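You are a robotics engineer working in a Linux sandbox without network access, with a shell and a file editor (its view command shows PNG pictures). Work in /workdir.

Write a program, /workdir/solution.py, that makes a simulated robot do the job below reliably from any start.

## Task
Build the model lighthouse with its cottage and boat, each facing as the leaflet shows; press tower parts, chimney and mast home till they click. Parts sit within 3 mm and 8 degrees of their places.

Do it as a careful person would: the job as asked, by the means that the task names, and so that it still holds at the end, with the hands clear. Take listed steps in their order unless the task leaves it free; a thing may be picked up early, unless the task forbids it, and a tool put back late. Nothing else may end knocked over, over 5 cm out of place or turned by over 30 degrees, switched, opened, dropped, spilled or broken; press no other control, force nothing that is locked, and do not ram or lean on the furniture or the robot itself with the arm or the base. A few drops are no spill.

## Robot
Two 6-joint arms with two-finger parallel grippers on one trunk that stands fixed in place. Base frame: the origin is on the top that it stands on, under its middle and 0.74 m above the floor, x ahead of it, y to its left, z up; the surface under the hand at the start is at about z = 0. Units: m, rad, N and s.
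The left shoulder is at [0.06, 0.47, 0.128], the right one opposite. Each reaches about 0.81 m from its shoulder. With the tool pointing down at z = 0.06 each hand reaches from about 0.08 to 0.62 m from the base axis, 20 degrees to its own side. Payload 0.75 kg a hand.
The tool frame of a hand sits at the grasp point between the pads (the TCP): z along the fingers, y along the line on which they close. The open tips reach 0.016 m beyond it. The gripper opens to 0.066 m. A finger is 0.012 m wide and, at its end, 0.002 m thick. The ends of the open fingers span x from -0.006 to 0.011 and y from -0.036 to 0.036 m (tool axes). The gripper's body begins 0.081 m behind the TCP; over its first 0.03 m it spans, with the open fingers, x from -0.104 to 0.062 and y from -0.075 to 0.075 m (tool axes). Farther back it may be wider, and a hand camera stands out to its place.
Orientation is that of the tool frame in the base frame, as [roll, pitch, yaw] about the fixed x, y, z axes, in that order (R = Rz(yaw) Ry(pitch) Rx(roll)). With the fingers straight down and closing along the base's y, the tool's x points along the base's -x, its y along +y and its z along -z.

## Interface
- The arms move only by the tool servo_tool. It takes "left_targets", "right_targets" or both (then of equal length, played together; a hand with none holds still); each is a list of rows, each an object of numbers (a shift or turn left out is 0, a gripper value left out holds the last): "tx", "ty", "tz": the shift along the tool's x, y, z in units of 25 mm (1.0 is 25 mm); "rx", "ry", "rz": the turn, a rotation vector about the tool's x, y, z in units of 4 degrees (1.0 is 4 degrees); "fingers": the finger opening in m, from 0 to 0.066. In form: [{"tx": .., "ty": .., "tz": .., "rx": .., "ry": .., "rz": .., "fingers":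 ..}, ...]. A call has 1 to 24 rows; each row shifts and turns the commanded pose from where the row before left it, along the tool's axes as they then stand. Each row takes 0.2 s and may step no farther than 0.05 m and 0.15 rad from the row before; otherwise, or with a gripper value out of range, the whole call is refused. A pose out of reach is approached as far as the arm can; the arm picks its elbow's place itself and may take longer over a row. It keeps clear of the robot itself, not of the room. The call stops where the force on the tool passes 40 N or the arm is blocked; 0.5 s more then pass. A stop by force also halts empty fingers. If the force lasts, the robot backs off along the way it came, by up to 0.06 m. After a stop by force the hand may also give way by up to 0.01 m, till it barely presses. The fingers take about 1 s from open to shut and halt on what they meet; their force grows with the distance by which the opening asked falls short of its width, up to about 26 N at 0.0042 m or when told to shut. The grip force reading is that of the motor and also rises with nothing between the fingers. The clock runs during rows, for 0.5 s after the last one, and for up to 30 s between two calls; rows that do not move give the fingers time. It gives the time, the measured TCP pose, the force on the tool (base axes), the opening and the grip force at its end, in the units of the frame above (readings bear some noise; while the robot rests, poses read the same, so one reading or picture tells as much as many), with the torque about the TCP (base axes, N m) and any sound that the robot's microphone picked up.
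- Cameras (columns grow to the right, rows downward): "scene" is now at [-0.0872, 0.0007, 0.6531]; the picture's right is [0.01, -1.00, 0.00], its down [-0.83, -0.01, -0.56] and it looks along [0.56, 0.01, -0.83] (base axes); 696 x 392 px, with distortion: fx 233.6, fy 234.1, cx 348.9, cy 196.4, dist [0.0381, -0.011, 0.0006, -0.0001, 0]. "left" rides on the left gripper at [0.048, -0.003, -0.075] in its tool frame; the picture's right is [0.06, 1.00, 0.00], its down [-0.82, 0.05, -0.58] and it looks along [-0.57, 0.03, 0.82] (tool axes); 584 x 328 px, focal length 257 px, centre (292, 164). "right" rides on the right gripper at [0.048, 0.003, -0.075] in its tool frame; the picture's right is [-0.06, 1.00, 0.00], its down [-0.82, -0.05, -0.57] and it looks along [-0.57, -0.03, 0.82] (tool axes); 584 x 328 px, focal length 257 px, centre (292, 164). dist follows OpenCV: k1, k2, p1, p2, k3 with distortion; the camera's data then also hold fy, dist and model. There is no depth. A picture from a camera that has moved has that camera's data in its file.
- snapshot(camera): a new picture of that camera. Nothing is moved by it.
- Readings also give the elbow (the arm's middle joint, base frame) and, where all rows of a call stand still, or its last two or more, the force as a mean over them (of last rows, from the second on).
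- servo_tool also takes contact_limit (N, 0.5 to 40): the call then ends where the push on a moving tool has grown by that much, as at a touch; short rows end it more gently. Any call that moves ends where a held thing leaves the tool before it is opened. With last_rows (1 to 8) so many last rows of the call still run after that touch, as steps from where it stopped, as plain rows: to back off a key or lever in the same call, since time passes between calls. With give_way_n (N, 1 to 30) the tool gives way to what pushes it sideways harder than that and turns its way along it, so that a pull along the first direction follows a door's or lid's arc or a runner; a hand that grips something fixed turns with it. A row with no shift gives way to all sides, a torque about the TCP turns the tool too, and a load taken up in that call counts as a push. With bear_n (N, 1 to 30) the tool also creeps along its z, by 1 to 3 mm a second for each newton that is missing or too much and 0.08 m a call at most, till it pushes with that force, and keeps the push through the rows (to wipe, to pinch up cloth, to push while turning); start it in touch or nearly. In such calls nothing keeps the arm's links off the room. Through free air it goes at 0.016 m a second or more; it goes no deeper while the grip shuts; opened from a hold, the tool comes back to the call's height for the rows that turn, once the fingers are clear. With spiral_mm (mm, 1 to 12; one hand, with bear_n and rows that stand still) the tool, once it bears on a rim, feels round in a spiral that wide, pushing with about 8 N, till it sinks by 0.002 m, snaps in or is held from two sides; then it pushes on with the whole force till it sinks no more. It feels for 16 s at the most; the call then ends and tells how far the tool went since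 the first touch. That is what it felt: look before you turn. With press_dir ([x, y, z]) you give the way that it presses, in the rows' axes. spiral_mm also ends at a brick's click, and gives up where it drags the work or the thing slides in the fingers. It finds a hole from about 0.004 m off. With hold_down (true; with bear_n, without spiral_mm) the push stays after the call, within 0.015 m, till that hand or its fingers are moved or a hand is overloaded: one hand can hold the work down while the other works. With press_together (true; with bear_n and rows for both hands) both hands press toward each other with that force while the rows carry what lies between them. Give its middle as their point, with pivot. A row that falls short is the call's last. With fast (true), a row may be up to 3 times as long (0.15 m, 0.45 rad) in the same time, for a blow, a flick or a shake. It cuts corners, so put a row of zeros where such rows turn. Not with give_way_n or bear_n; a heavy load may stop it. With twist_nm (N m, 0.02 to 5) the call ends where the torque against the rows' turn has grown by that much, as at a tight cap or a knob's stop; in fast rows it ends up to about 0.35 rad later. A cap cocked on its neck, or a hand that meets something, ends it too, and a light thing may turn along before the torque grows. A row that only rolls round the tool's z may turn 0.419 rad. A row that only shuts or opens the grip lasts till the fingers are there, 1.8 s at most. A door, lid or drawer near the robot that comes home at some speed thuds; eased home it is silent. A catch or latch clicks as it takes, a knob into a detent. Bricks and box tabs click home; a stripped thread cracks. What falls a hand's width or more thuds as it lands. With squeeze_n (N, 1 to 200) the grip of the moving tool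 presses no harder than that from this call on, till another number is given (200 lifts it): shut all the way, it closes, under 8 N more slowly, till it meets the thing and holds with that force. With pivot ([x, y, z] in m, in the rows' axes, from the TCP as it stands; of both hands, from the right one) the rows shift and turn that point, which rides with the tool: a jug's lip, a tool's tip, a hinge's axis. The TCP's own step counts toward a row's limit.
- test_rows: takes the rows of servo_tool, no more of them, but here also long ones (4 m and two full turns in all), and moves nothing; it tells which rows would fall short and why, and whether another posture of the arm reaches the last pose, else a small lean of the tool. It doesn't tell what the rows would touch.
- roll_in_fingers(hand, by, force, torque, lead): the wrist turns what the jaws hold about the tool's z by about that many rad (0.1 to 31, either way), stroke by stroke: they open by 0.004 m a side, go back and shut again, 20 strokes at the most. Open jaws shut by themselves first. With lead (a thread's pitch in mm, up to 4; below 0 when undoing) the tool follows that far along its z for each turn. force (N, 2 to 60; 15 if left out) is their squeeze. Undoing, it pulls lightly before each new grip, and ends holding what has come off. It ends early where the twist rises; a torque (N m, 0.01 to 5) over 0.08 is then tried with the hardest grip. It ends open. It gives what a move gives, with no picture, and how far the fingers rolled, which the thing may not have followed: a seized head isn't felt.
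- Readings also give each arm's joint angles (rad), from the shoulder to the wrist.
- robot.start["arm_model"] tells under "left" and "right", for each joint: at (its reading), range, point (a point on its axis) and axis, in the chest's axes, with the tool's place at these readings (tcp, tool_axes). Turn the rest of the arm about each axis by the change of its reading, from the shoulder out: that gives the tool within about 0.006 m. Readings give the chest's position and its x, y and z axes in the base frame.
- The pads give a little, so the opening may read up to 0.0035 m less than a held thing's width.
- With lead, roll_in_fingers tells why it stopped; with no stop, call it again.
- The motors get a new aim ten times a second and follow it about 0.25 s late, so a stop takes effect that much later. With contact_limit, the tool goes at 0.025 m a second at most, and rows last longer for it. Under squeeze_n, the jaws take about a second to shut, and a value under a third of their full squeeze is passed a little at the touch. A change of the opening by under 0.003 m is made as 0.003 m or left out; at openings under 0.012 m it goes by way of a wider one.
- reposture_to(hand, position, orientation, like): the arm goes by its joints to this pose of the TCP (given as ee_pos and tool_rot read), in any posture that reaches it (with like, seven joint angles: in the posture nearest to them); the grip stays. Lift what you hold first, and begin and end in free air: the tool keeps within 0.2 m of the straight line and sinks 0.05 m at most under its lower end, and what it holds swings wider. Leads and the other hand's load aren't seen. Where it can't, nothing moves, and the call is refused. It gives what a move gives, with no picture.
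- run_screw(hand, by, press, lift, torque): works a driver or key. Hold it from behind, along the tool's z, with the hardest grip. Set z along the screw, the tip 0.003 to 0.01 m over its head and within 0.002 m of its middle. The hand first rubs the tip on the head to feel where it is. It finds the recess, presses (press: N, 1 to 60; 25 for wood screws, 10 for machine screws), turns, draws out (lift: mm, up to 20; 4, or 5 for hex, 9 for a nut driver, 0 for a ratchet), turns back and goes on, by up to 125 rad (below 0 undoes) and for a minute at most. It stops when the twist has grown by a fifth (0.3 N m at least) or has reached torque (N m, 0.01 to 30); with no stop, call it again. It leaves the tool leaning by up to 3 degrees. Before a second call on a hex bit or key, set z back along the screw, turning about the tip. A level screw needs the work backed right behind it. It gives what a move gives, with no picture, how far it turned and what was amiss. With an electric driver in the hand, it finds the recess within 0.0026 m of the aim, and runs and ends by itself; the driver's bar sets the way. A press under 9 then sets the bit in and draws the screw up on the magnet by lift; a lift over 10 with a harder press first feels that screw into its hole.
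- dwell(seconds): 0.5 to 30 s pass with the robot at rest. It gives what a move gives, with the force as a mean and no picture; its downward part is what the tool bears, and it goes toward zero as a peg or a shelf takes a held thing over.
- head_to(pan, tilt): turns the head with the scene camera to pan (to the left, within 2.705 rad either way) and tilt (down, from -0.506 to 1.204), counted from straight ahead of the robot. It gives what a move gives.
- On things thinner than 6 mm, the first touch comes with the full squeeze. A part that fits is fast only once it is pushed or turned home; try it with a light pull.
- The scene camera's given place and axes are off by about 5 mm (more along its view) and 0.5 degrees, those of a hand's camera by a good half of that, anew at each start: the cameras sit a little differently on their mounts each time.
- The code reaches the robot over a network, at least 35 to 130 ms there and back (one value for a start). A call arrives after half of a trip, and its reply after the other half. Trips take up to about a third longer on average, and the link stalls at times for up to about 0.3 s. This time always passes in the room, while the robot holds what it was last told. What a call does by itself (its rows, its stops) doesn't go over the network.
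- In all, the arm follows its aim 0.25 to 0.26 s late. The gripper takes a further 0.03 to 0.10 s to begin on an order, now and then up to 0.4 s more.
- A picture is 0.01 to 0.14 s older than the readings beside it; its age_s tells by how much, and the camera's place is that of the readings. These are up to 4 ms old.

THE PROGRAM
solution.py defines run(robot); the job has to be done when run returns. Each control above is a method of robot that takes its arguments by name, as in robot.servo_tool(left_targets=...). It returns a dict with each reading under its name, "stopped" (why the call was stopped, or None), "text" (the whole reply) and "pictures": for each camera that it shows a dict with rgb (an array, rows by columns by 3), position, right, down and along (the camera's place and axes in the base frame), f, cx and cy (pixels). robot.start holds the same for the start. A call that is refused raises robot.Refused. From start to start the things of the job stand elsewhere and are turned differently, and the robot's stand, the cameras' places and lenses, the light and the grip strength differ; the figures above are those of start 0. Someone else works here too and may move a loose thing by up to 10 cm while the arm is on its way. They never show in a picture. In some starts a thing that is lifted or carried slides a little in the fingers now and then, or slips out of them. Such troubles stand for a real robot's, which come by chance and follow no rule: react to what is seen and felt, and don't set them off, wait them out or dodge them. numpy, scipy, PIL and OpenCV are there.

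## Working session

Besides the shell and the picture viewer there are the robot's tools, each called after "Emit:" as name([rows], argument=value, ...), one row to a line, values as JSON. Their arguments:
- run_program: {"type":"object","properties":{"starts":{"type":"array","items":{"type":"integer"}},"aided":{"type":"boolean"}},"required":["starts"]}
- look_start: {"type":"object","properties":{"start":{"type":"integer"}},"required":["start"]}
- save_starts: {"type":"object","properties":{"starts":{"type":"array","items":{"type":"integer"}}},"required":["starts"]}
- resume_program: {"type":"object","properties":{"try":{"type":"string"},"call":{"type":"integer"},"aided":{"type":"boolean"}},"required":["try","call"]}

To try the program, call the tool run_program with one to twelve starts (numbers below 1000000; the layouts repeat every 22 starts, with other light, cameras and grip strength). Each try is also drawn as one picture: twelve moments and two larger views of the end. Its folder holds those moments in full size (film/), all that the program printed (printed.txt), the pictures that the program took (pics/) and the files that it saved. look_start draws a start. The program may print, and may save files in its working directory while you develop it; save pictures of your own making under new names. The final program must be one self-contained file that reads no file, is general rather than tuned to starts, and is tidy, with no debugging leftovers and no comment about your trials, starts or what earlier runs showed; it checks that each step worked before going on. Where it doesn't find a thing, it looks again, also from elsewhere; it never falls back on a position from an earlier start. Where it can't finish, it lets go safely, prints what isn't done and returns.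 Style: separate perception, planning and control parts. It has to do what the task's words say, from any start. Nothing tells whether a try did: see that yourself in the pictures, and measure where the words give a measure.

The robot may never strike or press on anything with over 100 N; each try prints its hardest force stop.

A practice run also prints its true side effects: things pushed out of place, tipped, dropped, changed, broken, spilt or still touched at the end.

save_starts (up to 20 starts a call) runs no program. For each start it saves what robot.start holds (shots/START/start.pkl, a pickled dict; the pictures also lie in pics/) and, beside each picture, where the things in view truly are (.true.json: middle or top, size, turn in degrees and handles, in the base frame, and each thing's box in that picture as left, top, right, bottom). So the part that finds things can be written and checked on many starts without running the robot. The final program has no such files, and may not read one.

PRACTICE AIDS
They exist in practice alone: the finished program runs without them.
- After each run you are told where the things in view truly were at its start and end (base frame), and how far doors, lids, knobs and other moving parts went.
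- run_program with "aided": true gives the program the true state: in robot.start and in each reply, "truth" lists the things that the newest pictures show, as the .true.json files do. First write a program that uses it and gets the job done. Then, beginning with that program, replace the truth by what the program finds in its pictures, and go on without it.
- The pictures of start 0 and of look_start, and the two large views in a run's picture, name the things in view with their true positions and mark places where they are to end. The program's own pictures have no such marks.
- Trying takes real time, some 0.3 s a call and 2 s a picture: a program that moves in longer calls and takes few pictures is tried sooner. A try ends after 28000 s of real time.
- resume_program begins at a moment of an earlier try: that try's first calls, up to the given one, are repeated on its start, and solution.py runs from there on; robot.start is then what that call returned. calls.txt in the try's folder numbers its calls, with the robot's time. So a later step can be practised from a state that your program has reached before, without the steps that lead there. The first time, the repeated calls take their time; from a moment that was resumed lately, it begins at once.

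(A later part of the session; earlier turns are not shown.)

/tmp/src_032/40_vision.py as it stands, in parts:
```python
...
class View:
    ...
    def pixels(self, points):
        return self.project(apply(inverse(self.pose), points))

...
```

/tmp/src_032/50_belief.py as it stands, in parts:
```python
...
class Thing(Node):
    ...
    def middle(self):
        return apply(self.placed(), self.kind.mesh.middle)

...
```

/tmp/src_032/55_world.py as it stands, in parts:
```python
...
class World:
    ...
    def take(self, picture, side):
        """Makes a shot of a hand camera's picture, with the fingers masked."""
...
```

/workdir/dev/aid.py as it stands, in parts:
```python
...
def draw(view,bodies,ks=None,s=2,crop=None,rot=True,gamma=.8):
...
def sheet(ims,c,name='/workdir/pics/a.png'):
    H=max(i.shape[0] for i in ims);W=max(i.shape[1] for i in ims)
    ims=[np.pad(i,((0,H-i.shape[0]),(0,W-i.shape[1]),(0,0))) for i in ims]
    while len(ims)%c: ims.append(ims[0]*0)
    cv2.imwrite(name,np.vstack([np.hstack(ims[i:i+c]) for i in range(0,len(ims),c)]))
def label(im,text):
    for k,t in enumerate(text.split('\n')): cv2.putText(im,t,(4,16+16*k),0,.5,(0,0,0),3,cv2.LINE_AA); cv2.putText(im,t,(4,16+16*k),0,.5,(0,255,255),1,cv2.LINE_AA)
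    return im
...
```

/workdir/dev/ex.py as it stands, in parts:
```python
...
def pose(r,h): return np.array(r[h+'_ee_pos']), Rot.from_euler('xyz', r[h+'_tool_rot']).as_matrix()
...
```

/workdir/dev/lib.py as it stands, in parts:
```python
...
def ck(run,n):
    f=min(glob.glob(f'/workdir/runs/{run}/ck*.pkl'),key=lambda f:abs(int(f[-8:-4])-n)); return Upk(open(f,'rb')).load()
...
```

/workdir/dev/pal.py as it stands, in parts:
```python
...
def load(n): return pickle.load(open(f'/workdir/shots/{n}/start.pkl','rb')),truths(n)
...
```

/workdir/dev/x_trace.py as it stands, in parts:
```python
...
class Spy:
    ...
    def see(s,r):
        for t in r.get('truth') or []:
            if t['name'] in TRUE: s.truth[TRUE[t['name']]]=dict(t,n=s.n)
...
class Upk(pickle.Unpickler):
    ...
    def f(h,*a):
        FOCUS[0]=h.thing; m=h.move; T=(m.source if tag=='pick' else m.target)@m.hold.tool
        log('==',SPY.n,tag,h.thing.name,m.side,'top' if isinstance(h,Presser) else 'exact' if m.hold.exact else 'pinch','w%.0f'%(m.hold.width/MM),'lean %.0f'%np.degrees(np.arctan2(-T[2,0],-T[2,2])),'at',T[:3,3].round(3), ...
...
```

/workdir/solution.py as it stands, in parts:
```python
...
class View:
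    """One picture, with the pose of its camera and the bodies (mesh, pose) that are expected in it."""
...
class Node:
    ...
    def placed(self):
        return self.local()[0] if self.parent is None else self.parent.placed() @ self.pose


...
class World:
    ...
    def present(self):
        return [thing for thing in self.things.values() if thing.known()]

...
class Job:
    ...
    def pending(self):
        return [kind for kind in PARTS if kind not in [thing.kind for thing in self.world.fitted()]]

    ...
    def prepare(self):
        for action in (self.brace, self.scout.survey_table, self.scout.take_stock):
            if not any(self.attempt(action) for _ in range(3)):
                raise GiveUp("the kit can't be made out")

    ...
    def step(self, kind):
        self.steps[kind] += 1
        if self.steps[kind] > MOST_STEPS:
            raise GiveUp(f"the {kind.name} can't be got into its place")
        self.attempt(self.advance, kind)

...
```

```bash
cd /workdir && cat dev/x_trace.py dev/rp.py dev/aid.py | head -260
```

```text
# tracing wrapper round the real program: log.txt (details), short prints, overlay pictures v###.jpg, checkpoints ck####.pkl
exec(open('/workdir/dev/aid.py').read())
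import sys,pickle,time,traceback,os,io
LOG=open('log.txt','w',buffering=1)
def log(*a): print(*a,file=LOG)
CAP=globals().get('CAP',1700); CAP_S=globals().get('CAP_S',4000); T0=time.time(); RESUME=globals().get('RESUME'); HOOK=globals().get('HOOK'); FIX=globals().get('FIX')
class Spy:
    def __init__(s,robot):
        s.robot,s.start,s.Refused,s.truth,s.n,s.log=robot,robot.start,robot.Refused,{},0,[]; s.see(robot.start)
    def see(s,r):
        for t in r.get('truth') or []:
            if t['name'] in TRUE: s.truth[TRUE[t['name']]]=dict(t,n=s.n)
    def __getattr__(s,name):
        def call(**kw):
            if s.n>CAP or time.time()-T0>CAP_S: raise SystemError('dev cap')
            try: r=getattr(s.robot,name)(**kw)
            except s.Refused as e: log('REFUSED',s.n,name,e); s.log.append((name,kw,None)); raise
            s.n+=1; s.see(r); s.log.append((name,kw,{k:v for k,v in r.items() if k!='text'} if KEEP else None))
            if r.get('stopped') or r.get('heard'): log('  !!',s.n,(r.get('stopped') or '')[:150],r.get('heard',''))
            return r
        return call
KEEP=True; SPY=None
class Pk(pickle.Pickler):
    def persistent_id(s,o):
        if isinstance(o,Kind): return 'kind:'+o.name
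        if isinstance(o,Spy): return 'robot:'
        if isinstance(o,type) and globals().get(o.__name__) is o and o.__name__ not in('Counter','Rotation'): return 'class:'+o.__name__
class Upk(pickle.Unpickler):
    def persistent_load(s,p):
        a,b=p.split(':'); return KINDS[b] if a=='kind' else SPY if a=='robot' else globals()[b]
JOB=[]
def checkpoint(job):
    JOB[:]=[job]
    with open('ck%04d.pkl'%SPY.n,'wb') as f: Pk(f).dump(job)
def short(n): return n if ' ' not in n else ''.join(x[0] for x in n.split())
def wrap_method(cls,name,before=None,after=None):
    f=getattr(cls,name)
    def g(self,*a,**k):
        if before: before(self,*a,**k)
        r=f(self,*a,**k)
        if after: after(self,r,*a,**k)
        return r
    setattr(cls,name,g)
def true_rel(w,name):
    """error of the estimate, judged from the island"""
    T=SPY.truth
    if name not in T or T[name]['n']!=SPY.n or 'island' not in T: return ''
    k=KINDS[name]; P=inverse(w.things['island'].placed())@w.things[name].placed(); Q=inverse(true_pose(T['island']))
    e=apply(P,k.mesh.middle)-apply(Q,T[name]['centre'])
    if isinstance(w.things[name].parent,Tool) and k.on!='island' and k.on in T and T[k.on]['n']==SPY.n and w.things[k.on].home:
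        e=e-(apply(inverse(w.things['island'].placed()),w.things[k.on].middle())-apply(Q,T[k.on]['centre']))
    return ' err[%s]'%' '.join('%.1f'%v for v in true_pose(T['island'])[:3,:3]@e/MM)+(' yaw %.0f'%np.degrees(wrap(heading(P)-heading(Q)-T[name]['yaw']*DEG)))*(not k.round)+' tilt %d/%.0f'%(T[name]['tilt'],np.degrees(np.arccos(np.clip(P[2,2],-1,1))))
FOCUS=[None]
def after_look(s,shot,arm,things,shifted=()):
    w=s.world; f=FOCUS[0]
    log('  look',SPY.n,arm.side[0],' '.join('%s %.2f%s'%(short(k)[:5],v,'!'*(w.things[k] in shot.absent)) for k,v in shot.qualities.items()),true_rel(w,f.name) if f is not None and not f.lost else '')
    B=w.bodies(); cv2.imwrite('v%04d.jpg'%SPY.n,label(draw(shot.view,B,[i for i,t in enumerate(w.present()) if t.name in shot.qualities],s=1.5),'%d %s'%(SPY.n,f.name if f else '')),[1,88])
wrap_method(Scout,'look',after=after_look)
def state(arm,tag):
    r=arm.reply; s=arm.side; f=FOCUS[0]; w=arm.world; x=''
    if f is not None and f.parent is arm.tool and w.knows(f.kind.on):
        m=w.misfit(f); d=m[:3]/MM
        if norm(d)<60: x=' rel[%.1f %.1f %.1f] tilt %.1f'%(*d,norm(m[3:5])/DEG)
    h=JOB[0].handler if JOB else None
    if isinstance(h,Presser) and norm(h.miss())<.03: x=' rel[%.1f %.1f %.1f]'%tuple(h.miss()/MM)
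    log('   ',SPY.n,tag,'e[%.1f %.1f %.1f]'%tuple(arm.error()/MM),'lag',' '.join('%d'%v for v in (arm.commanded()-arm.tool.joints)*1e3),'F %.0f %.0f %.0f'%tuple(r[s+'_contact_force']),'op %.1f'%(r[s+'_opening']/MM),x)
wrap_method(Arm,'creep',after=lambda a,r,*x,**k:state(a,'creep' if k.get('upright',True) else 'lower'))
wrap_method(Arm,'command_to',after=lambda a,r,*x:state(a,'cmd') if sys._getframe(2).f_code.co_name not in('creep','send') else 0)
wrap_method(Arm,'grip',after=lambda a,r,*x:state(a,'grip'))
wrap_method(Arm,'travel',after=lambda a,r,*x:state(a,'travel'))
def begin(tag):
    def f(h,*a):
        FOCUS[0]=h.thing; m=h.move; T=(m.source if tag=='pick' else m.target)@m.hold.tool
        log('==',SPY.n,tag,h.thing.name,m.side,'top' if isinstance(h,Presser) else 'exact' if m.hold.exact else 'pinch','w%.0f'%(m.hold.width/MM),'lean %.0f'%np.degrees(np.arctan2(-T[2,0],-T[2,2])),'at',T[:3,3].round(3),'q',h.arm.tool.joints_for(T).round(2))
    return f
for nm in('grasp','fit','set_down'): wrap_method(Handler,nm,before=begin('pick' if nm=='grasp' else nm))
wrap_method(Handler,'back_off',before=lambda h:log('==',SPY.n,'back off'))
wrap_method(Handler,'press',after=lambda h,r,*a:log('  pressed',h.miss()/MM))
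wrap_method(World,'sits',after=lambda w,r,t,*a:0 if a else log('  sits',t.name,r,six(w.misfit(t))))
wrap_method(Scout,'accept',before=lambda s,t:log('  accept',six(s.world.misfit(t)),'owed',s.world.undone(t)))
def ins(s,t): FOCUS[0]=t; log('==',SPY.n,'inspect',t.name)
wrap_method(Scout,'inspect',before=ins,after=lambda s,r,t:log('  examined',t.examined,six(s.world.misfit(t))))
wrap_method(Stroke,'push',after=lambda s,r,f,b:state(s.arm,('press%d' if sys._getframe(2).f_code.co_name=='press' else 'lower%d')%f))
wrap_method(Stroke,'lift',after=lambda s,r,f:state(s.arm,'lift'))
def ex(s,t,*a): FOCUS[0]=t; log('==',SPY.n,'examine',t.name,t.middle().round(3))
wrap_method(Scout,'examine',before=ex,after=lambda s,r,t,*a:log('  examined',t.examined,true_rel(s.world,t.name) if t.examined else ''))
def se(s,*a):
    m=[k.name for k in PARTS if not s.world.knows(k.name)]
    if m: log('==',SPY.n,'search',m)
wrap_method(Scout,'search',before=se)
wrap_method(Scout,'survey_table',before=lambda s:log('==',SPY.n,'survey_table'))
wrap_method(Job,'step',before=lambda j,k:checkpoint(j))
wrap_method(Job,'press_again',before=lambda j,t:log('==',SPY.n,'press again',t.name))
wrap_method(Scout,'review',before=lambda s:log('==',SPY.n,'review'))
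_identify=identify
def identify(*a):
    r=_identify(*a); log('  identified',' '.join('%s %.2f'%(short(t.name),v) for t,v in r.items())); return r
_recognise=recognise
def recognise(w,v,t,p):
    r=_recognise(w,v,t,p); log('  recognised %.2f'%r,not t.lost); return r
_facings=facings
def facings(*a):
    P,sc=_facings(*a); far=np.abs(wrap((np.arange(len(sc))-sc.argmax())*2*np.pi/len(sc)))>.22; log('  facings best',sc.argmax(),'margin %.0f'%-sc[far].max()); return P,sc
_init=Trouble.__init__
def init(self,*a): _init(self,*a); log('TROUBLE',SPY.n,str(self)[:200])
Trouble.__init__=init
if RESUME:
    def _resume(job,robot):
        job.__dict__.update(Upk(open('/workdir/runs/%s/ck%04d.pkl'%RESUME,'rb')).load().__dict__); SPY.n=RESUME[1]; job.prepare=lambda:job.__dict__.pop('prepare'); FIX and FIX(job)
    Job.__init__=_resume
if HOOK: HOOK()
_run=run
def run(robot):
    global SPY
    SPY=Spy(robot); t=time.time()
    try: _run(SPY)
    except Exception: log(traceback.format_exc()); print(traceback.format_exc()[-300:])
    finally:
        print('calls',SPY.n,'real %.0f'%(time.time()-t))
        if KEEP: pickle.dump((SPY.start,SPY.log),open('log.pkl','wb'))
"""exact offline replay of a run with its own code; dumps the in-hand looks. usage: rp.py run"""
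import sys,os,pickle,re
run_=sys.argv[1]; os.makedirs('/tmp/rp/'+run_,exist_ok=True); os.chdir('/tmp/rp/'+run_)
text=open(f'/workdir/runs/{run_}/solution.py').read()
exec(compile(text,'sol','exec'))
KEEP=False
class Replay:
    class Refused(Exception): pass
    def __init__(s):
        s.start,s.log=pickle.load(open(f'/workdir/runs/{run_}/log.pkl','rb')); s.i=0
    def __getattr__(s,name):
        if name[0]=='_': raise AttributeError(name)
        def call(**kw):
            if s.i>=len(s.log): raise EOFError
            n,_,r=s.log[s.i]; assert n==name,(s.i,n,name); s.i+=1
            if r is None: raise s.Refused()
            s.last=r; return dict(r,text='')
        return call
R=Replay(); cases=[]; G={}
def held(h,r): G.update(pose=h.thing.pose.copy(),n=SPY.n,k=0)
wrap_method(Handler,'take_hold',after=held)
_sight=World.sight
def sight(w,shot,thing,slack=None):
    if isinstance(thing.parent,Tool) and thing.name not in shot.qualities:
        cam=w.cameras[shot.side]; pic=R.last['pictures'][shot.side]; tool=thing.parent.placed()
        cases.append(dict(run=run_,n=SPY.n,kind=thing.name,pic=pic,usable=np.packbits(shot.view.usable),cam=cam.placed(),tool=tool,grasp=G['pose'],now=thing.pose.copy(),k=G['k'],n0=G['n'],
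            others=[(t.kind.name,t.placed()) for t in w.present() if t is not thing],doubt=w.belief.doubt(thing,cam),true=SPY.truth.get(thing.name),opening=w.openings[shot.side])); G['k']+=1
    return _sight(w,shot,thing,slack)
World.sight=sight
cv2.imwrite=lambda *a:0
try: run(R)
except BaseException as e: print('ended',repr(e)[:100])
pickle.dump(cases,open(f'/tmp/rp/{run_}.pkl','wb')); print(run_,len(cases),R.i,len(R.log))
np.set_printoptions(suppress=True, precision=3, linewidth=190)
TRUE={'model island':'island','tower foot':'foot','wide red tower ring':'wide red ring','wide white tower ring':'wide white ring','narrow red tower ring':'narrow red ring','narrow white tower ring':'narrow white ring',
 'tower gallery':'gallery','model beacon':'beacon','lantern glass':'glass','lantern dome':'dome','model cottage':'cottage','cottage roof':'roof','model chimney':'chimney','model fishing boat':'boat','wheelhouse':'wheelhouse','model mast':'mast',
 'first lighthouse tray':'right tray','second lighthouse tray':'left tray','lighthouse leaflet':'leaflet'}
def true_pose(t):
    c=np.array(t['centre'])
    if t['tilt']>45:
        R=turn(2,t['yaw']*DEG)@turn(0,np.pi/2); return frame(c-R[:,2]*t['size'][2]/2,R)
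    return frame([c[0],c[1],t['foot_top_z'][0]],turn(2,t['yaw']*DEG))
def draw(view,bodies,ks=None,s=2,crop=None,rot=True,gamma=.8):
    im=cv2.resize((255*(view.image[...,::-1]/255)**gamma).clip(0,255).astype('u1'),None,fx=s,fy=s,interpolation=cv2.INTER_CUBIC)
    for k in (range(len(bodies)) if ks is None else ks):
        o=view.outline([bodies[k]]+bodies[:k]+bodies[k+1:],250)
        if o is None: continue
        for p in (view.pixels(apply(bodies[k][1],o.points))+.5)*s-.5: cv2.circle(im,(int(round(p[0]*4)),int(round(p[1]*4))),3,(0,255,0),-1,cv2.LINE_AA,2)
    if crop is not None:
        x0,y0,w,h=crop; x0=int(np.clip(x0,0,view.size[0]-w)); y0=int(np.clip(y0,0,view.size[1]-h)); im=im[int(y0*s):int(y0*s)+int(h*s),int(x0*s):int(x0*s)+int(w*s)]
    return np.ascontiguousarray(im[::-1,::-1] if rot else im)
def sheet(ims,c,name='/workdir/pics/a.png'):
    H=max(i.shape[0] for i in ims);W=max(i.shape[1] for i in ims)
    ims=[np.pad(i,((0,H-i.shape[0]),(0,W-i.shape[1]),(0,0))) for i in ims]
    while len(ims)%c: ims.append(ims[0]*0)
    cv2.imwrite(name,np.vstack([np.hstack(ims[i:i+c]) for i in range(0,len(ims),c)]))
def label(im,text):
    for k,t in enumerate(text.split('\n')): cv2.putText(im,t,(4,16+16*k),0,.5,(0,0,0),3,cv2.LINE_AA); cv2.putText(im,t,(4,16+16*k),0,.5,(0,255,255),1,cv2.LINE_AA)
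    return im
def six(d): return '[%s | %s]'%(' '.join('%.1f'%v for v in d[:3]/MM),' '.join('%.1f'%v for v in d[3:]/DEG))
```

```bash
cd /workdir && cat dev/pl.sh; grep -n "examine\|recognised\|examined\|TROUBLE\|search\|identified\|facings" runs/032_start9/log.txt | awk -F: '$1>0' | sed -n '/examine boat/,+22p' | head -60; ls runs/032_start9/ck13*; grep -n "look 13[345]" runs/032_start9/log.txt
```

```text
#!/bin/bash
# pl.sh run from to : compact log lines
awk -v a=$2 -v b=$3 '{n=($1=="look"||$1=="=="||$1=="!!"||$1=="TROUBLE")?$2:$1; if(n+0>0) cur=n+0; if(cur>=a&&cur<=b) print}' /workdir/runs/$1/log.txt | sed -e 's/^ *//' -e 's/e\[[^]]*\] //' | cut -c1-${4:-110}
1235:== 1231 examine boat [0.531 0.316 0.018]
1239:  recognised 0.79 True
1240:  facings best 0 margin 5496
1241:  examined True  err[3.2 0.7 -1.1] yaw -1 tilt 0/0
1287:== 1283 examine boat [0.41  0.09  0.014]
1291:  recognised 0.74 True
1292:  facings best 0 margin 4541
1293:  examined True  err[0.5 1.3 -0.7] yaw -0 tilt 0/0
1341:== 1340 examine boat [ 0.559 -0.23   0.018]
1345:  recognised 0.42 False
1348:  recognised 0.42 False
1351:  examined False 
1352:== 1351 search ['boat']
1355:  identified 
1358:  identified boat 0.31
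1359:== 1357 examine boat [ 0.419 -0.102  0.03 ]
1362:  recognised 0.42 False
1365:  recognised 0.42 False
1368:  examined False 
1371:  identified boat 0.43
1372:== 1370 examine boat [ 0.586 -0.606  0.036]
1375:  recognised 0.42 False
1378:  recognised 0.42 False
1385:== 1383 examine boat [ 0.743 -0.452  0.036]
1388:  recognised 0.42 False
1391:  recognised 0.42 False
1394:  examined False 
1397:  identified boat 0.39
1398:== 1395 examine boat [ 0.607 -0.058  0.012]
1401:  recognised 0.42 False
1404:  recognised 0.42 False
1407:  examined False 
1410:  identified boat 0.30
1411:== 1408 examine boat [ 0.545 -0.231  0.016]
1414:  recognised 0.42 False
1417:  recognised 0.58 True
1418:  facings best 0 margin 6507
1419:  examined True  err[-0.3 -1.6 -1.2] yaw -1 tilt 0/2
1485:  examined True [2.0 -0.1 -0.3 | 0.4 -0.1 -0.4]
1539:== 1537 examine wheelhouse [0.39  0.089 0.01 ]
1543:  recognised 0.82 True
1544:  examined True  err[0.6 1.6 -0.8] yaw -90 tilt 0/0
1545:TROUBLE 1541 no arm can bring the wheelhouse to its place
1546:== 1541 examine wheelhouse [0.39 0.09 0.01]
1549:  recognised 0.83 True
1550:  examined True  err[0.5 1.6 -0.9] yaw 180 tilt 0/0
runs/032_start9/ck1340.pkl
1344:  look 1344 r islan 0.74 st 0.94  err[-2.1 -0.6 -1.1] yaw -0 tilt 0/1
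1347:  look 1348 r st 0.99 
1350:  look 1351 r st 0.93 
1354:  look 1354 r islan 0.66 st 0.90 
1357:  look 1357 r st 0.96 
```

```bash
cd /workdir && for r in runs/032_start*; do echo == $r; grep -h -A0 "recognised\|== .* examine\|examined\|facings" $r/log.txt | awk '/== .* examine/{if(l&&bad)print l; l=$0; bad=0; next} /recognised/{l=l" r"$2; if($2<0.55)bad=1} /facings/{l=l" m"$5; if($5<150)bad=1} /examined/{if($0!~/\[.*\|/){l=l" "$0; if($2=="False")bad=1}} END{if(bad)print l}' | cut -c1-190 | head -14; done
```

```text
== runs/032_start0
== 38 examine foot [ 0.447 -0.239  0.028] r0.72 m-0 r0.74 m-0 m339   examined True  err[-0.5 -2.2 0.7] yaw 0 tilt 0/0
== 1066 examine boat [0.537 0.362 0.018] r0.42 r0.67 m7070   examined True  err[-0.3 1.8 -0.4] yaw -0 tilt 0/0
== 1210 examine wheelhouse [0.449 0.338 0.01 ] r0.42 r0.75   examined True  err[-0.1 0.5 -1.0] yaw 2 tilt 87/86
== 1271 examine wheelhouse [0.45  0.339 0.013] r0.42 r0.75   examined True  err[0.2 0.1 -1.1] yaw 1 tilt 87/86
== runs/032_start10
== 41 examine mast [0.201 0.24  0.032] r0.42 r0.42   examined False 
== 60 examine foot [ 0.467 -0.227  0.028] r0.77 m-0 r0.74 m-0 m509   examined True  err[0.2 -2.5 -0.2] yaw -1 tilt 0/0
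== 745 examine cottage [0.402 0.018 0.018] r0.70 m144 r0.68 m511   examined True  err[-0.8 -0.2 -0.7] yaw 1 tilt 0/0
== 808 examine cottage [0.659 0.51  0.017] r0.72 m23 r0.70 m428   examined True  err[-0.1 0.3 0.0] yaw 0 tilt 0/0
== 923 examine roof [0.47  0.339 0.023] r0.42 r0.53 m11217   examined True  err[-1.0 1.0 -0.2] yaw -0 tilt 0/0
== runs/032_start11
== 38 examine foot [ 0.432 -0.222  0.028] r0.66 m-0 r0.72 m-0 m399   examined True  err[-2.3 -1.0 0.9] yaw -1 tilt 0/0
== runs/032_start4
== 38 examine gallery [ 0.442 -0.436  0.015] r0.52 r0.55   examined True  err[-4.0 -3.7 -0.7] tilt 0/0
== 50 examine foot [ 0.453 -0.282  0.029] r0.71 m-0 r0.66 m-0 m451   examined True  err[-2.6 -3.5 -0.2] yaw -1 tilt 0/0
== 188 examine foot [0.54  0.461 0.024] r0.73 m-0 r0.72 m-0 m3 m100 m2002   examined True  err[2.5 1.7 1.2] yaw -1 tilt 0/0
== 748 examine beacon [ 0.492 -0.42   0.02 ] r0.42 r0.65   examined True  err[-2.5 -1.9 -1.8] tilt 90/90
== 829 examine glass [ 0.445 -0.356  0.024] r0.49 r0.58   examined True  err[-1.8 -1.8 0.8] tilt 0/1
== 1129 examine cottage [ 0.66  -0.611  0.019] r0.49 r0.55 m726   examined True  err[-5.4 -6.5 -0.1] yaw -1 tilt 0/1
== 1316 examine mast [0.501 0.07  0.005] r0.42 r0.42   examined False 
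== runs/032_start6
== 38 examine foot [ 0.445 -0.163  0.024] r0.51 r0.72 m-0 m-0 m-0 m-0   examined True  err[-0.2 -1.4 -1.9] yaw -95 tilt 0/1
== 56 examine glass [ 0.436 -0.272  0.019] r0.42 r0.49   examined True  err[-3.1 -3.6 0.3] tilt 0/1
== 74 examine boat [ 0.606 -0.061  0.013] r0.42 r0.42   examined False 
== 93 examine gallery [0.763 0.491 0.015] r0.42 r0.42   examined False 
== 110 examine gallery [0.759 0.443 0.011] r0.42 r0.42   examined False 
== 144 examine foot [ 0.446 -0.162  0.026] r0.42 r0.69 m-0 m-0 m-0 m-0   examined True  err[-1.0 -0.5 -1.4] yaw -50 tilt 0/1
== 166 examine foot [ 0.445 -0.162  0.027] r0.42 r0.70 m-0 m-0 m-0 m-0   examined True  err[-0.9 -0.8 -1.6] yaw -65 tilt 0/1
== 187 examine foot [ 0.445 -0.162  0.027] r0.52 r0.70 m-0 m-0 m-0 m-0   examined True  err[-0.9 -0.7 -1.6] yaw 0 tilt 0/1
== 211 examine foot [ 0.445 -0.162  0.027] r0.55 r0.71 m-0 m-0 m-0 m-0   examined True  err[-1.0 -0.7 -1.5] yaw -50 tilt 0/1
== 232 examine foot [ 0.445 -0.162  0.027] r0.52 r0.72 m-0 m-0 m-0 m-0   examined True  err[-1.0 -0.7 -1.6] yaw 30 tilt 0/1
== 253 examine foot [ 0.445 -0.162  0.027] r0.52 r0.72 m-0 m-0 m-0 m-0   examined True  err[-1.1 -0.7 -1.5] yaw -60 tilt 0/1
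== 274 examine foot [ 0.445 -0.162  0.027] r0.53 r0.72 m-0 m-0 m-0 m-0   examined True  err[-1.2 -0.8 -1.5] yaw -65 tilt 0/1
== 295 examine foot [ 0.445 -0.162  0.027] r0.51 r0.72 m-0 m-0 m-0 m-0   examined True  err[-1.1 -0.7 -1.4] yaw 20 tilt 0/1
== 316 examine foot [ 0.445 -0.162  0.027] r0.52 r0.73 m-0 m-0 m-0 m-0   examined True  err[-1.3 -0.7 -1.3] yaw -85 tilt 0/1
== runs/032_start7
== 42 examine foot [ 0.456 -0.204  0.028] r0.81 m-0 r0.72   examined True  err[-7.0 1.6 -18.6] yaw -74 tilt 0/179
== runs/032_start8
== 421 examine glass [ 0.421 -0.34   0.023] r0.58 r0.50   examined True  err[0.6 -2.8 -0.2] tilt 0/0
== 444 examine glass [ 0.421 -0.34   0.023] r0.58 r0.50   examined True  err[0.6 -3.0 -0.4] tilt 0/0
== 467 examine glass [ 0.421 -0.34   0.023] r0.58 r0.50   examined True  err[0.6 -3.0 -0.5] tilt 0/0
== 490 examine glass [ 0.421 -0.34   0.023] r0.58 r0.51   examined True  err[0.8 -3.1 -0.6] tilt 0/0
== 513 examine glass [ 0.421 -0.341  0.023] r0.59 r0.51   examined True  err[0.7 -3.4 -0.5] tilt 0/0
== 664 examine beacon [ 0.5   -0.349  0.013] r0.42 r0.70   examined True  err[0.8 1.2 -0.5] tilt 90/90
== 708 examine glass [ 0.424 -0.342  0.023] r0.51 r0.51   examined True  err[0.8 -1.5 -0.7] tilt 0/0
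== 715 examine beacon [ 0.499 -0.348  0.011] r0.42 r0.68   examined True  err[1.2 -0.2 -0.4] tilt 90/90
== 799 examine glass [ 0.424 -0.343  0.023] r0.60 r0.49   examined True  err[0.7 -2.6 -0.6] tilt 0/0
== runs/032_start9
== 46 examine foot [ 0.435 -0.236  0.028] r0.79 m-0 r0.72 m-0 m232   examined True  err[-1.7 -1.7 0.6] yaw 149 tilt 0/0
== 277 examine foot [ 0.59  -0.52   0.024] r0.69 m-0 r0.69 m-0 m173   examined True  err[-4.0 -3.3 -0.7] yaw -1 tilt 0/0
== 1340 examine boat [ 0.559 -0.23   0.018] r0.42 r0.42   examined False 
== 1357 examine boat [ 0.419 -0.102  0.03 ] r0.42 r0.42   examined False 
== 1370 examine boat [ 0.586 -0.606  0.036] r0.42 r0.42   examined False 
== 1383 examine boat [ 0.743 -0.452  0.036] r0.42 r0.42   examined False 
== 1395 examine boat [ 0.607 -0.058  0.012] r0.42 r0.42   examined False 
== 1408 examine boat [ 0.545 -0.231  0.016] r0.42 r0.58 m6507   examined True  err[-0.3 -1.6 -1.2] yaw -1 tilt 0/2
```

```bash
cd /workdir && dev/pl.sh 032_start9 44 66 | grep -v "creep\|travel\|cmd"; python3 dev/sm.py 032_start9 | head -14; cat > dev/t53.py <<'E'
exec(open('/workdir/dev/lib.py').read())
# t53 run n n n : overlay pictures side by side
run=sys.argv[1]; sheet([cv2.imread(f'/workdir/runs/{run}/v{int(n):04d}.jpg') for n in sys.argv[2:]],2)
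E
ls runs/032_start9/v00[45]*.jpg runs/032_start9/v006*.jpg
```

```text
look 46 l ft 0.94 wheel 0.89 chimn 0.89  err[2.7 1.7 -0.3] tilt 0/0
recognised 0.91 True
examined True  err[2.6 1.6 -0.1] tilt 0/0
== 46 examine foot [ 0.435 -0.236  0.028]
look 51 r islan 0.69 st 0.85 glass 0.93 dome 0.81 nrr 0.99  err[-2.2 -1.3 -0.2] yaw -121 tilt 0/0
recognised 0.79 True
facings best 0 margin -0
look 55 r st 0.88 glass 0.55 dome 0.74 galle 0.65  err[-2.0 -2.2 0.7] yaw -53 tilt 0/0
recognised 0.72 True
facings best 30 margin -0
look 60 r st 0.91 glass 0.57  err[-1.4 -0.8 0.9] yaw -51 tilt 0/0
facings best 40 margin 232
examined True  err[-1.7 -1.7 0.6] yaw 149 tilt 0/0
== 60 pick foot right exact w56 lean 20 at [ 0.435 -0.238  0.03 ] q [ 0.68  0.54  1.51 -0.27  1.3   2.28]
61 grip lag -4 -34 0 8 -1 -4 F 16 6 -0 op 66.0 
look 66 r st 0.98 glass 0.62 dome 0.78 nrr 0.98 galle 0.67 foot 0.62  err[-1.7 -1.6 0.5] yaw 149 tilt 0/0
# 032_start9
  2 survey_table  
  38 search ['mast']  
  43 examine mast   0.91 True err[2.6 1.6 -0.1] tilt 0/0
  46 examine foot   0.79 m-0 0.72 m-0 m232 True err[-1.7 -1.7 0.6] yaw 149 tilt 0/0
  60 foot R20 > 20 x11 p0  [T245 the foot doesn't go onto its peg]
  245 back off  
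  252 set_down foot right exact w56 lean 18  
  277 examine foot   0.69 m-0 0.69 m-0 m173 True err[-4.0 -3.3 -0.7] yaw -1 tilt 0/0
  289 foot R15 > 15 x1 p12  snap
  342 inspect foot   False [0.0 -0.0 0.0 | 0.0 -0.0 0.0] [0.0 -0.0 0.0 | 0.0 -0.0 0.0]
  342 wrr R20   wrr@349:.00! [T349 the wrr isn't where it was]
  349 back off  
  356 search ['wrr']   holde@359:.29
runs/032_start9/v0043.jpg
runs/032_start9/v0046.jpg
runs/032_start9/v0051.jpg
runs/032_start9/v0055.jpg
runs/032_start9/v0060.jpg
runs/032_start9/v0066.jpg
runs/032_start9/v0069.jpg
```

```bash
cd /workdir && cat > dev/t54.py <<'E'
exec(open('/workdir/dev/lib.py').read())
# crops round the foot in the looks of examine, with the truth's door direction
def pics(run):
    st,log=pickle.load(open(f'/workdir/runs/{run}/log.pkl','rb')); return [r for n,k,r in log if r is not None]
ims=[]
for a in sys.argv[1:]:
    run,name,*ns=a.split(':'); R=pics(run); job=ck(run,int(ns[0])-3); w=job.world
    for n in map(int,ns):
        r=R[n-1]; side,pic=next(iter(r['pictures'].items())); shot=w.take(pic,side); th=w.things[name]
        c=shot.view.pixels(th.middle()); ims.append(label(draw(shot.view,[],s=2.2,crop=(c[0]-85,c[1]-75,170,150)),f'{run[4:]} {n}'))
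sheet(ims,4)
E
python3 dev/t54.py 032_start9:foot:51:55:60:66 032_start9:foot:281:285:289:294 2>&1 | tail -3; grep "look" runs/032_start9/log.txt | sed -n '/look 27[0-9]/,+6p' | cut -c1-30 | head
```

```text
    r=R[n-1]; side,pic=next(iter(r['pictures'].items())); shot=w.take(pic,side); th=w.things[name]
                       ~~~~^^^^^^^^^^^^^^^^^^^^^^^^^^^^^
StopIteration
```

```bash
cd /workdir && ls runs/032_start9/v02[789]*.jpg; python3 dev/t54.py 032_start9:foot:51:55:60:66 032_start9:foot:$(ls runs/032_start9/v02[789]*.jpg | sed 's/.*v0\([0-9]*\).jpg/\1/' | awk '$1>277' | head -4 | paste -sd:)
```

```text
runs/032_start9/v0280.jpg
runs/032_start9/v0284.jpg
runs/032_start9/v0289.jpg
runs/032_start9/v0293.jpg
runs/032_start9/v0296.jpg
```

View /workdir/pics/a.png

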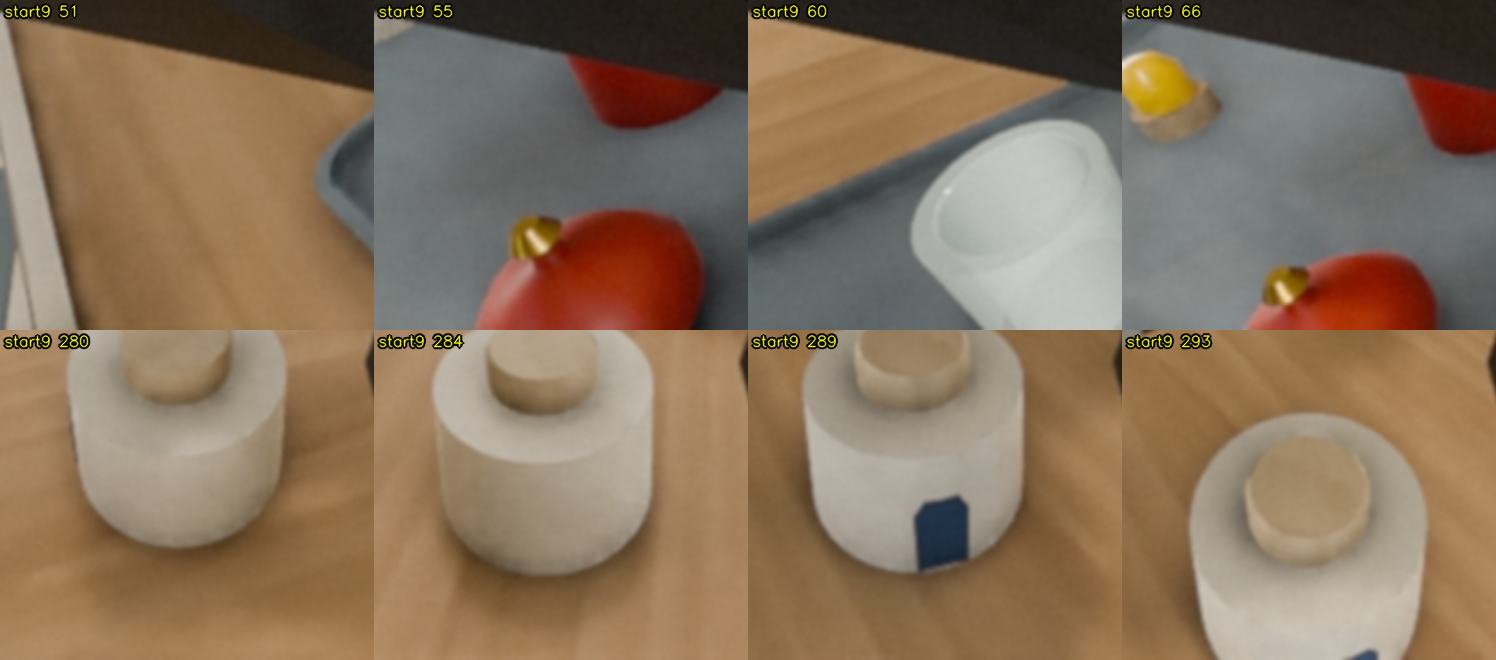

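```bash
cd /workdir && python3 dev/t53.py 032_start9 51 55 60 66
```

```text
(no output)
```

View /workdir/pics/a.png

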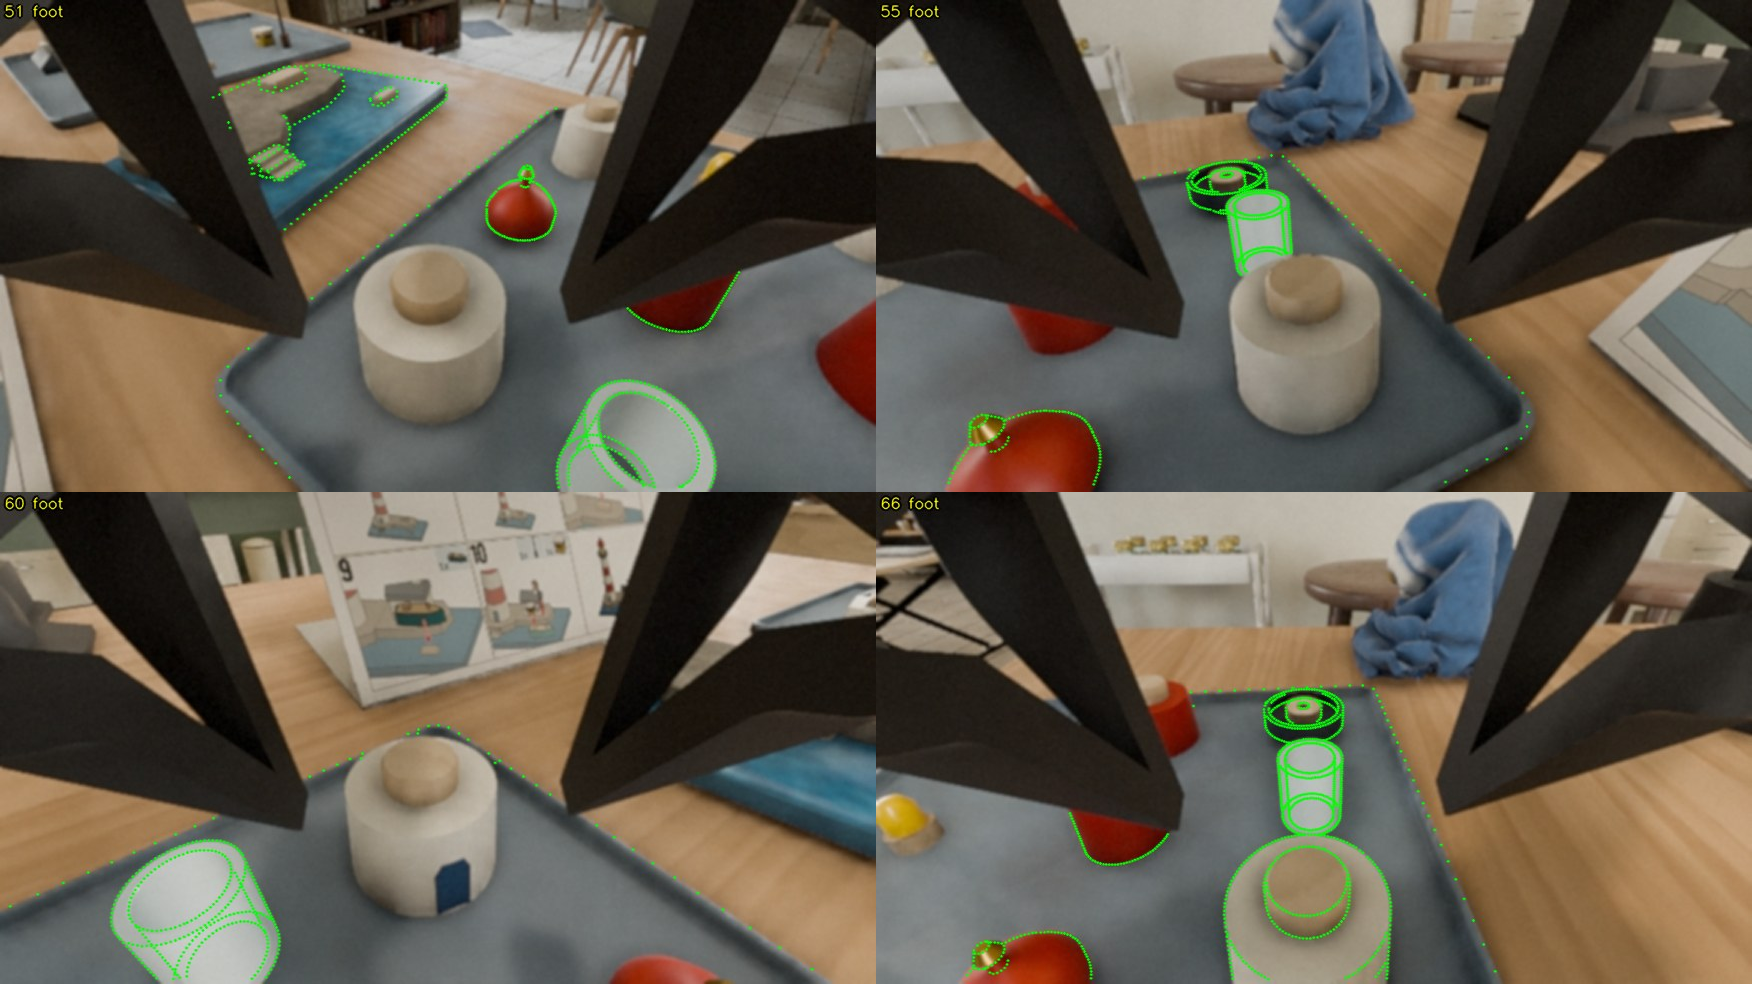

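```bash
cd /workdir && ls -d runs/0[23]* | tr '\n' ' '; cat > dev/rx.py <<'E'
"""replays the examine parts of a run with its own code; dumps the cases of recognise/facings. usage: rx.py run"""
import sys,os,pickle,re,glob
run_=sys.argv[1]; os.makedirs('/tmp/rx/'+run_,exist_ok=True); os.chdir('/tmp/rx/'+run_)
exec(compile(open(f'/workdir/runs/{run_}/solution.py').read(),'sol','exec'))
KEEP=False
START,LOGS=pickle.load(open(f'/workdir/runs/{run_}/log.pkl','rb'))
class Stop(BaseException): pass
class Replay:
    class Refused(Exception): pass
    def __init__(s,n):
        s.start=START; s.i=([0]+[i+1 for i,l in enumerate(LOGS) if l[2] is not None])[n]
    def __getattr__(s,name):
        if name[0]=='_': raise AttributeError(name)
        def call(**kw):
            if s.i>=len(LOGS): raise Stop
            n,_,r=LOGS[s.i]
            if n!=name: print('mismatch',s.i); raise Stop
            s.i+=1
            if r is None: raise s.Refused()
            return dict(r,text='')
        return call
cases=[]; _vi=View.__init__
def vi(s,p): _vi(s,p); s.picture=p
View.__init__=vi
def dump(tag,w,views,thing,place):
    cases.append(dict(run=run_,tag=tag,n=SPY.n,name=thing.name,place=place,pose=thing.placed(),lost=thing.lost,
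        views=[(v.picture,v.pose.copy(),np.packbits(v.usable)) for v in views],true=SPY.truth.get(thing.name),island=SPY.truth.get('island'),
        others=[(t.name,t.kind.name,t.placed(),t.parent is None) for t in w.present() if t is not thing]))
_r=recognise
def recognise(w,v,t,p): dump('r',w,v,t,p); r=_r(w,v,t,p); cases[-1].update(old=(r,t.placed(),t.lost)); return r
_f=facings
def facings(w,v,t): dump('f',w,v,t,None); return _f(w,v,t)
def stop(*a,**k): raise Stop
plan_move=plan_press=stop; cv2.imwrite=lambda *a:0; checkpoint=lambda j:0
ex=[int(m) for m in re.findall(r'== (\d+) examine',open(f'/workdir/runs/{run_}/log.txt').read())]
cks=sorted(int(f[-8:-4]) for f in glob.glob(f'/workdir/runs/{run_}/ck*.pkl')); seen=Counter()
for a,b in zip([0]+cks,cks+[99999]):
    if not any(a<=e<b for e in ex): continue
    SPY=Spy(Replay(a)); SPY.n=a
    for l in LOGS[:SPY.robot.i]:
        if l[2]: SPY.see(l[2])
    try:
        if a==0: Job(SPY).prepare()
        else:
            job=Upk(open(f'/workdir/runs/{run_}/ck{a:04d}.pkl','rb')).load(); k=job.pending()[0]; seen[k]+=1
            if seen[k]<6: job.step(k)
    except Stop: pass
    except Exception as e: print(a,repr(e)[:80])
pickle.dump(cases,open(f'/tmp/rx/{run_}.pkl','wb')); print(run_,len(cases))
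E
export OMP_NUM_THREADS=1 OPENBLAS_NUM_THREADS=1; time (ls -d runs/032_* | xargs -n1 basename | timeout 570 xargs -P2 -n1 python3 dev/rx.py 2>&1 | grep -v "^Trying")
```

```text
runs/020_start0 runs/021_start0 runs/022_start0 runs/023_start0 runs/023_start1 runs/023_start2 runs/024_start1 runs/024_start2 runs/025_start2 runs/026_start2 runs/027_start2 runs/028_start2 runs/029_start1 runs/029_start2 runs/029_start3 runs/029_start5 runs/030_start3 runs/031_start3 runs/032_start0 runs/032_start10 runs/032_start11 runs/032_start4 runs/032_start6 runs/032_start7 runs/032_start8 runs/032_start9 runs/033_start15 032_start0 20
032_start11 13
032_start10 31
032_start4 51
real	9m30.021s
user	12m37.907s
sys	0m2.115s
```

```bash
cd /workdir && export OMP_NUM_THREADS=1 OPENBLAS_NUM_THREADS=1; (echo 032_start9 032_start7 032_start8 032_start6 029_start1 029_start5 029_start3 029_start2 | xargs -P2 -n1 python3 dev/rx.py 2>&1 | grep -v "^Trying" > /tmp/rx.log &) ; sleep 500; cat /tmp/rx.log; ls /tmp/rx/*.pkl
```

```text
/tmp/rx/032_start0.pkl
/tmp/rx/032_start10.pkl
/tmp/rx/032_start11.pkl
/tmp/rx/032_start4.pkl
/tmp/rx/032_start7.pkl
```

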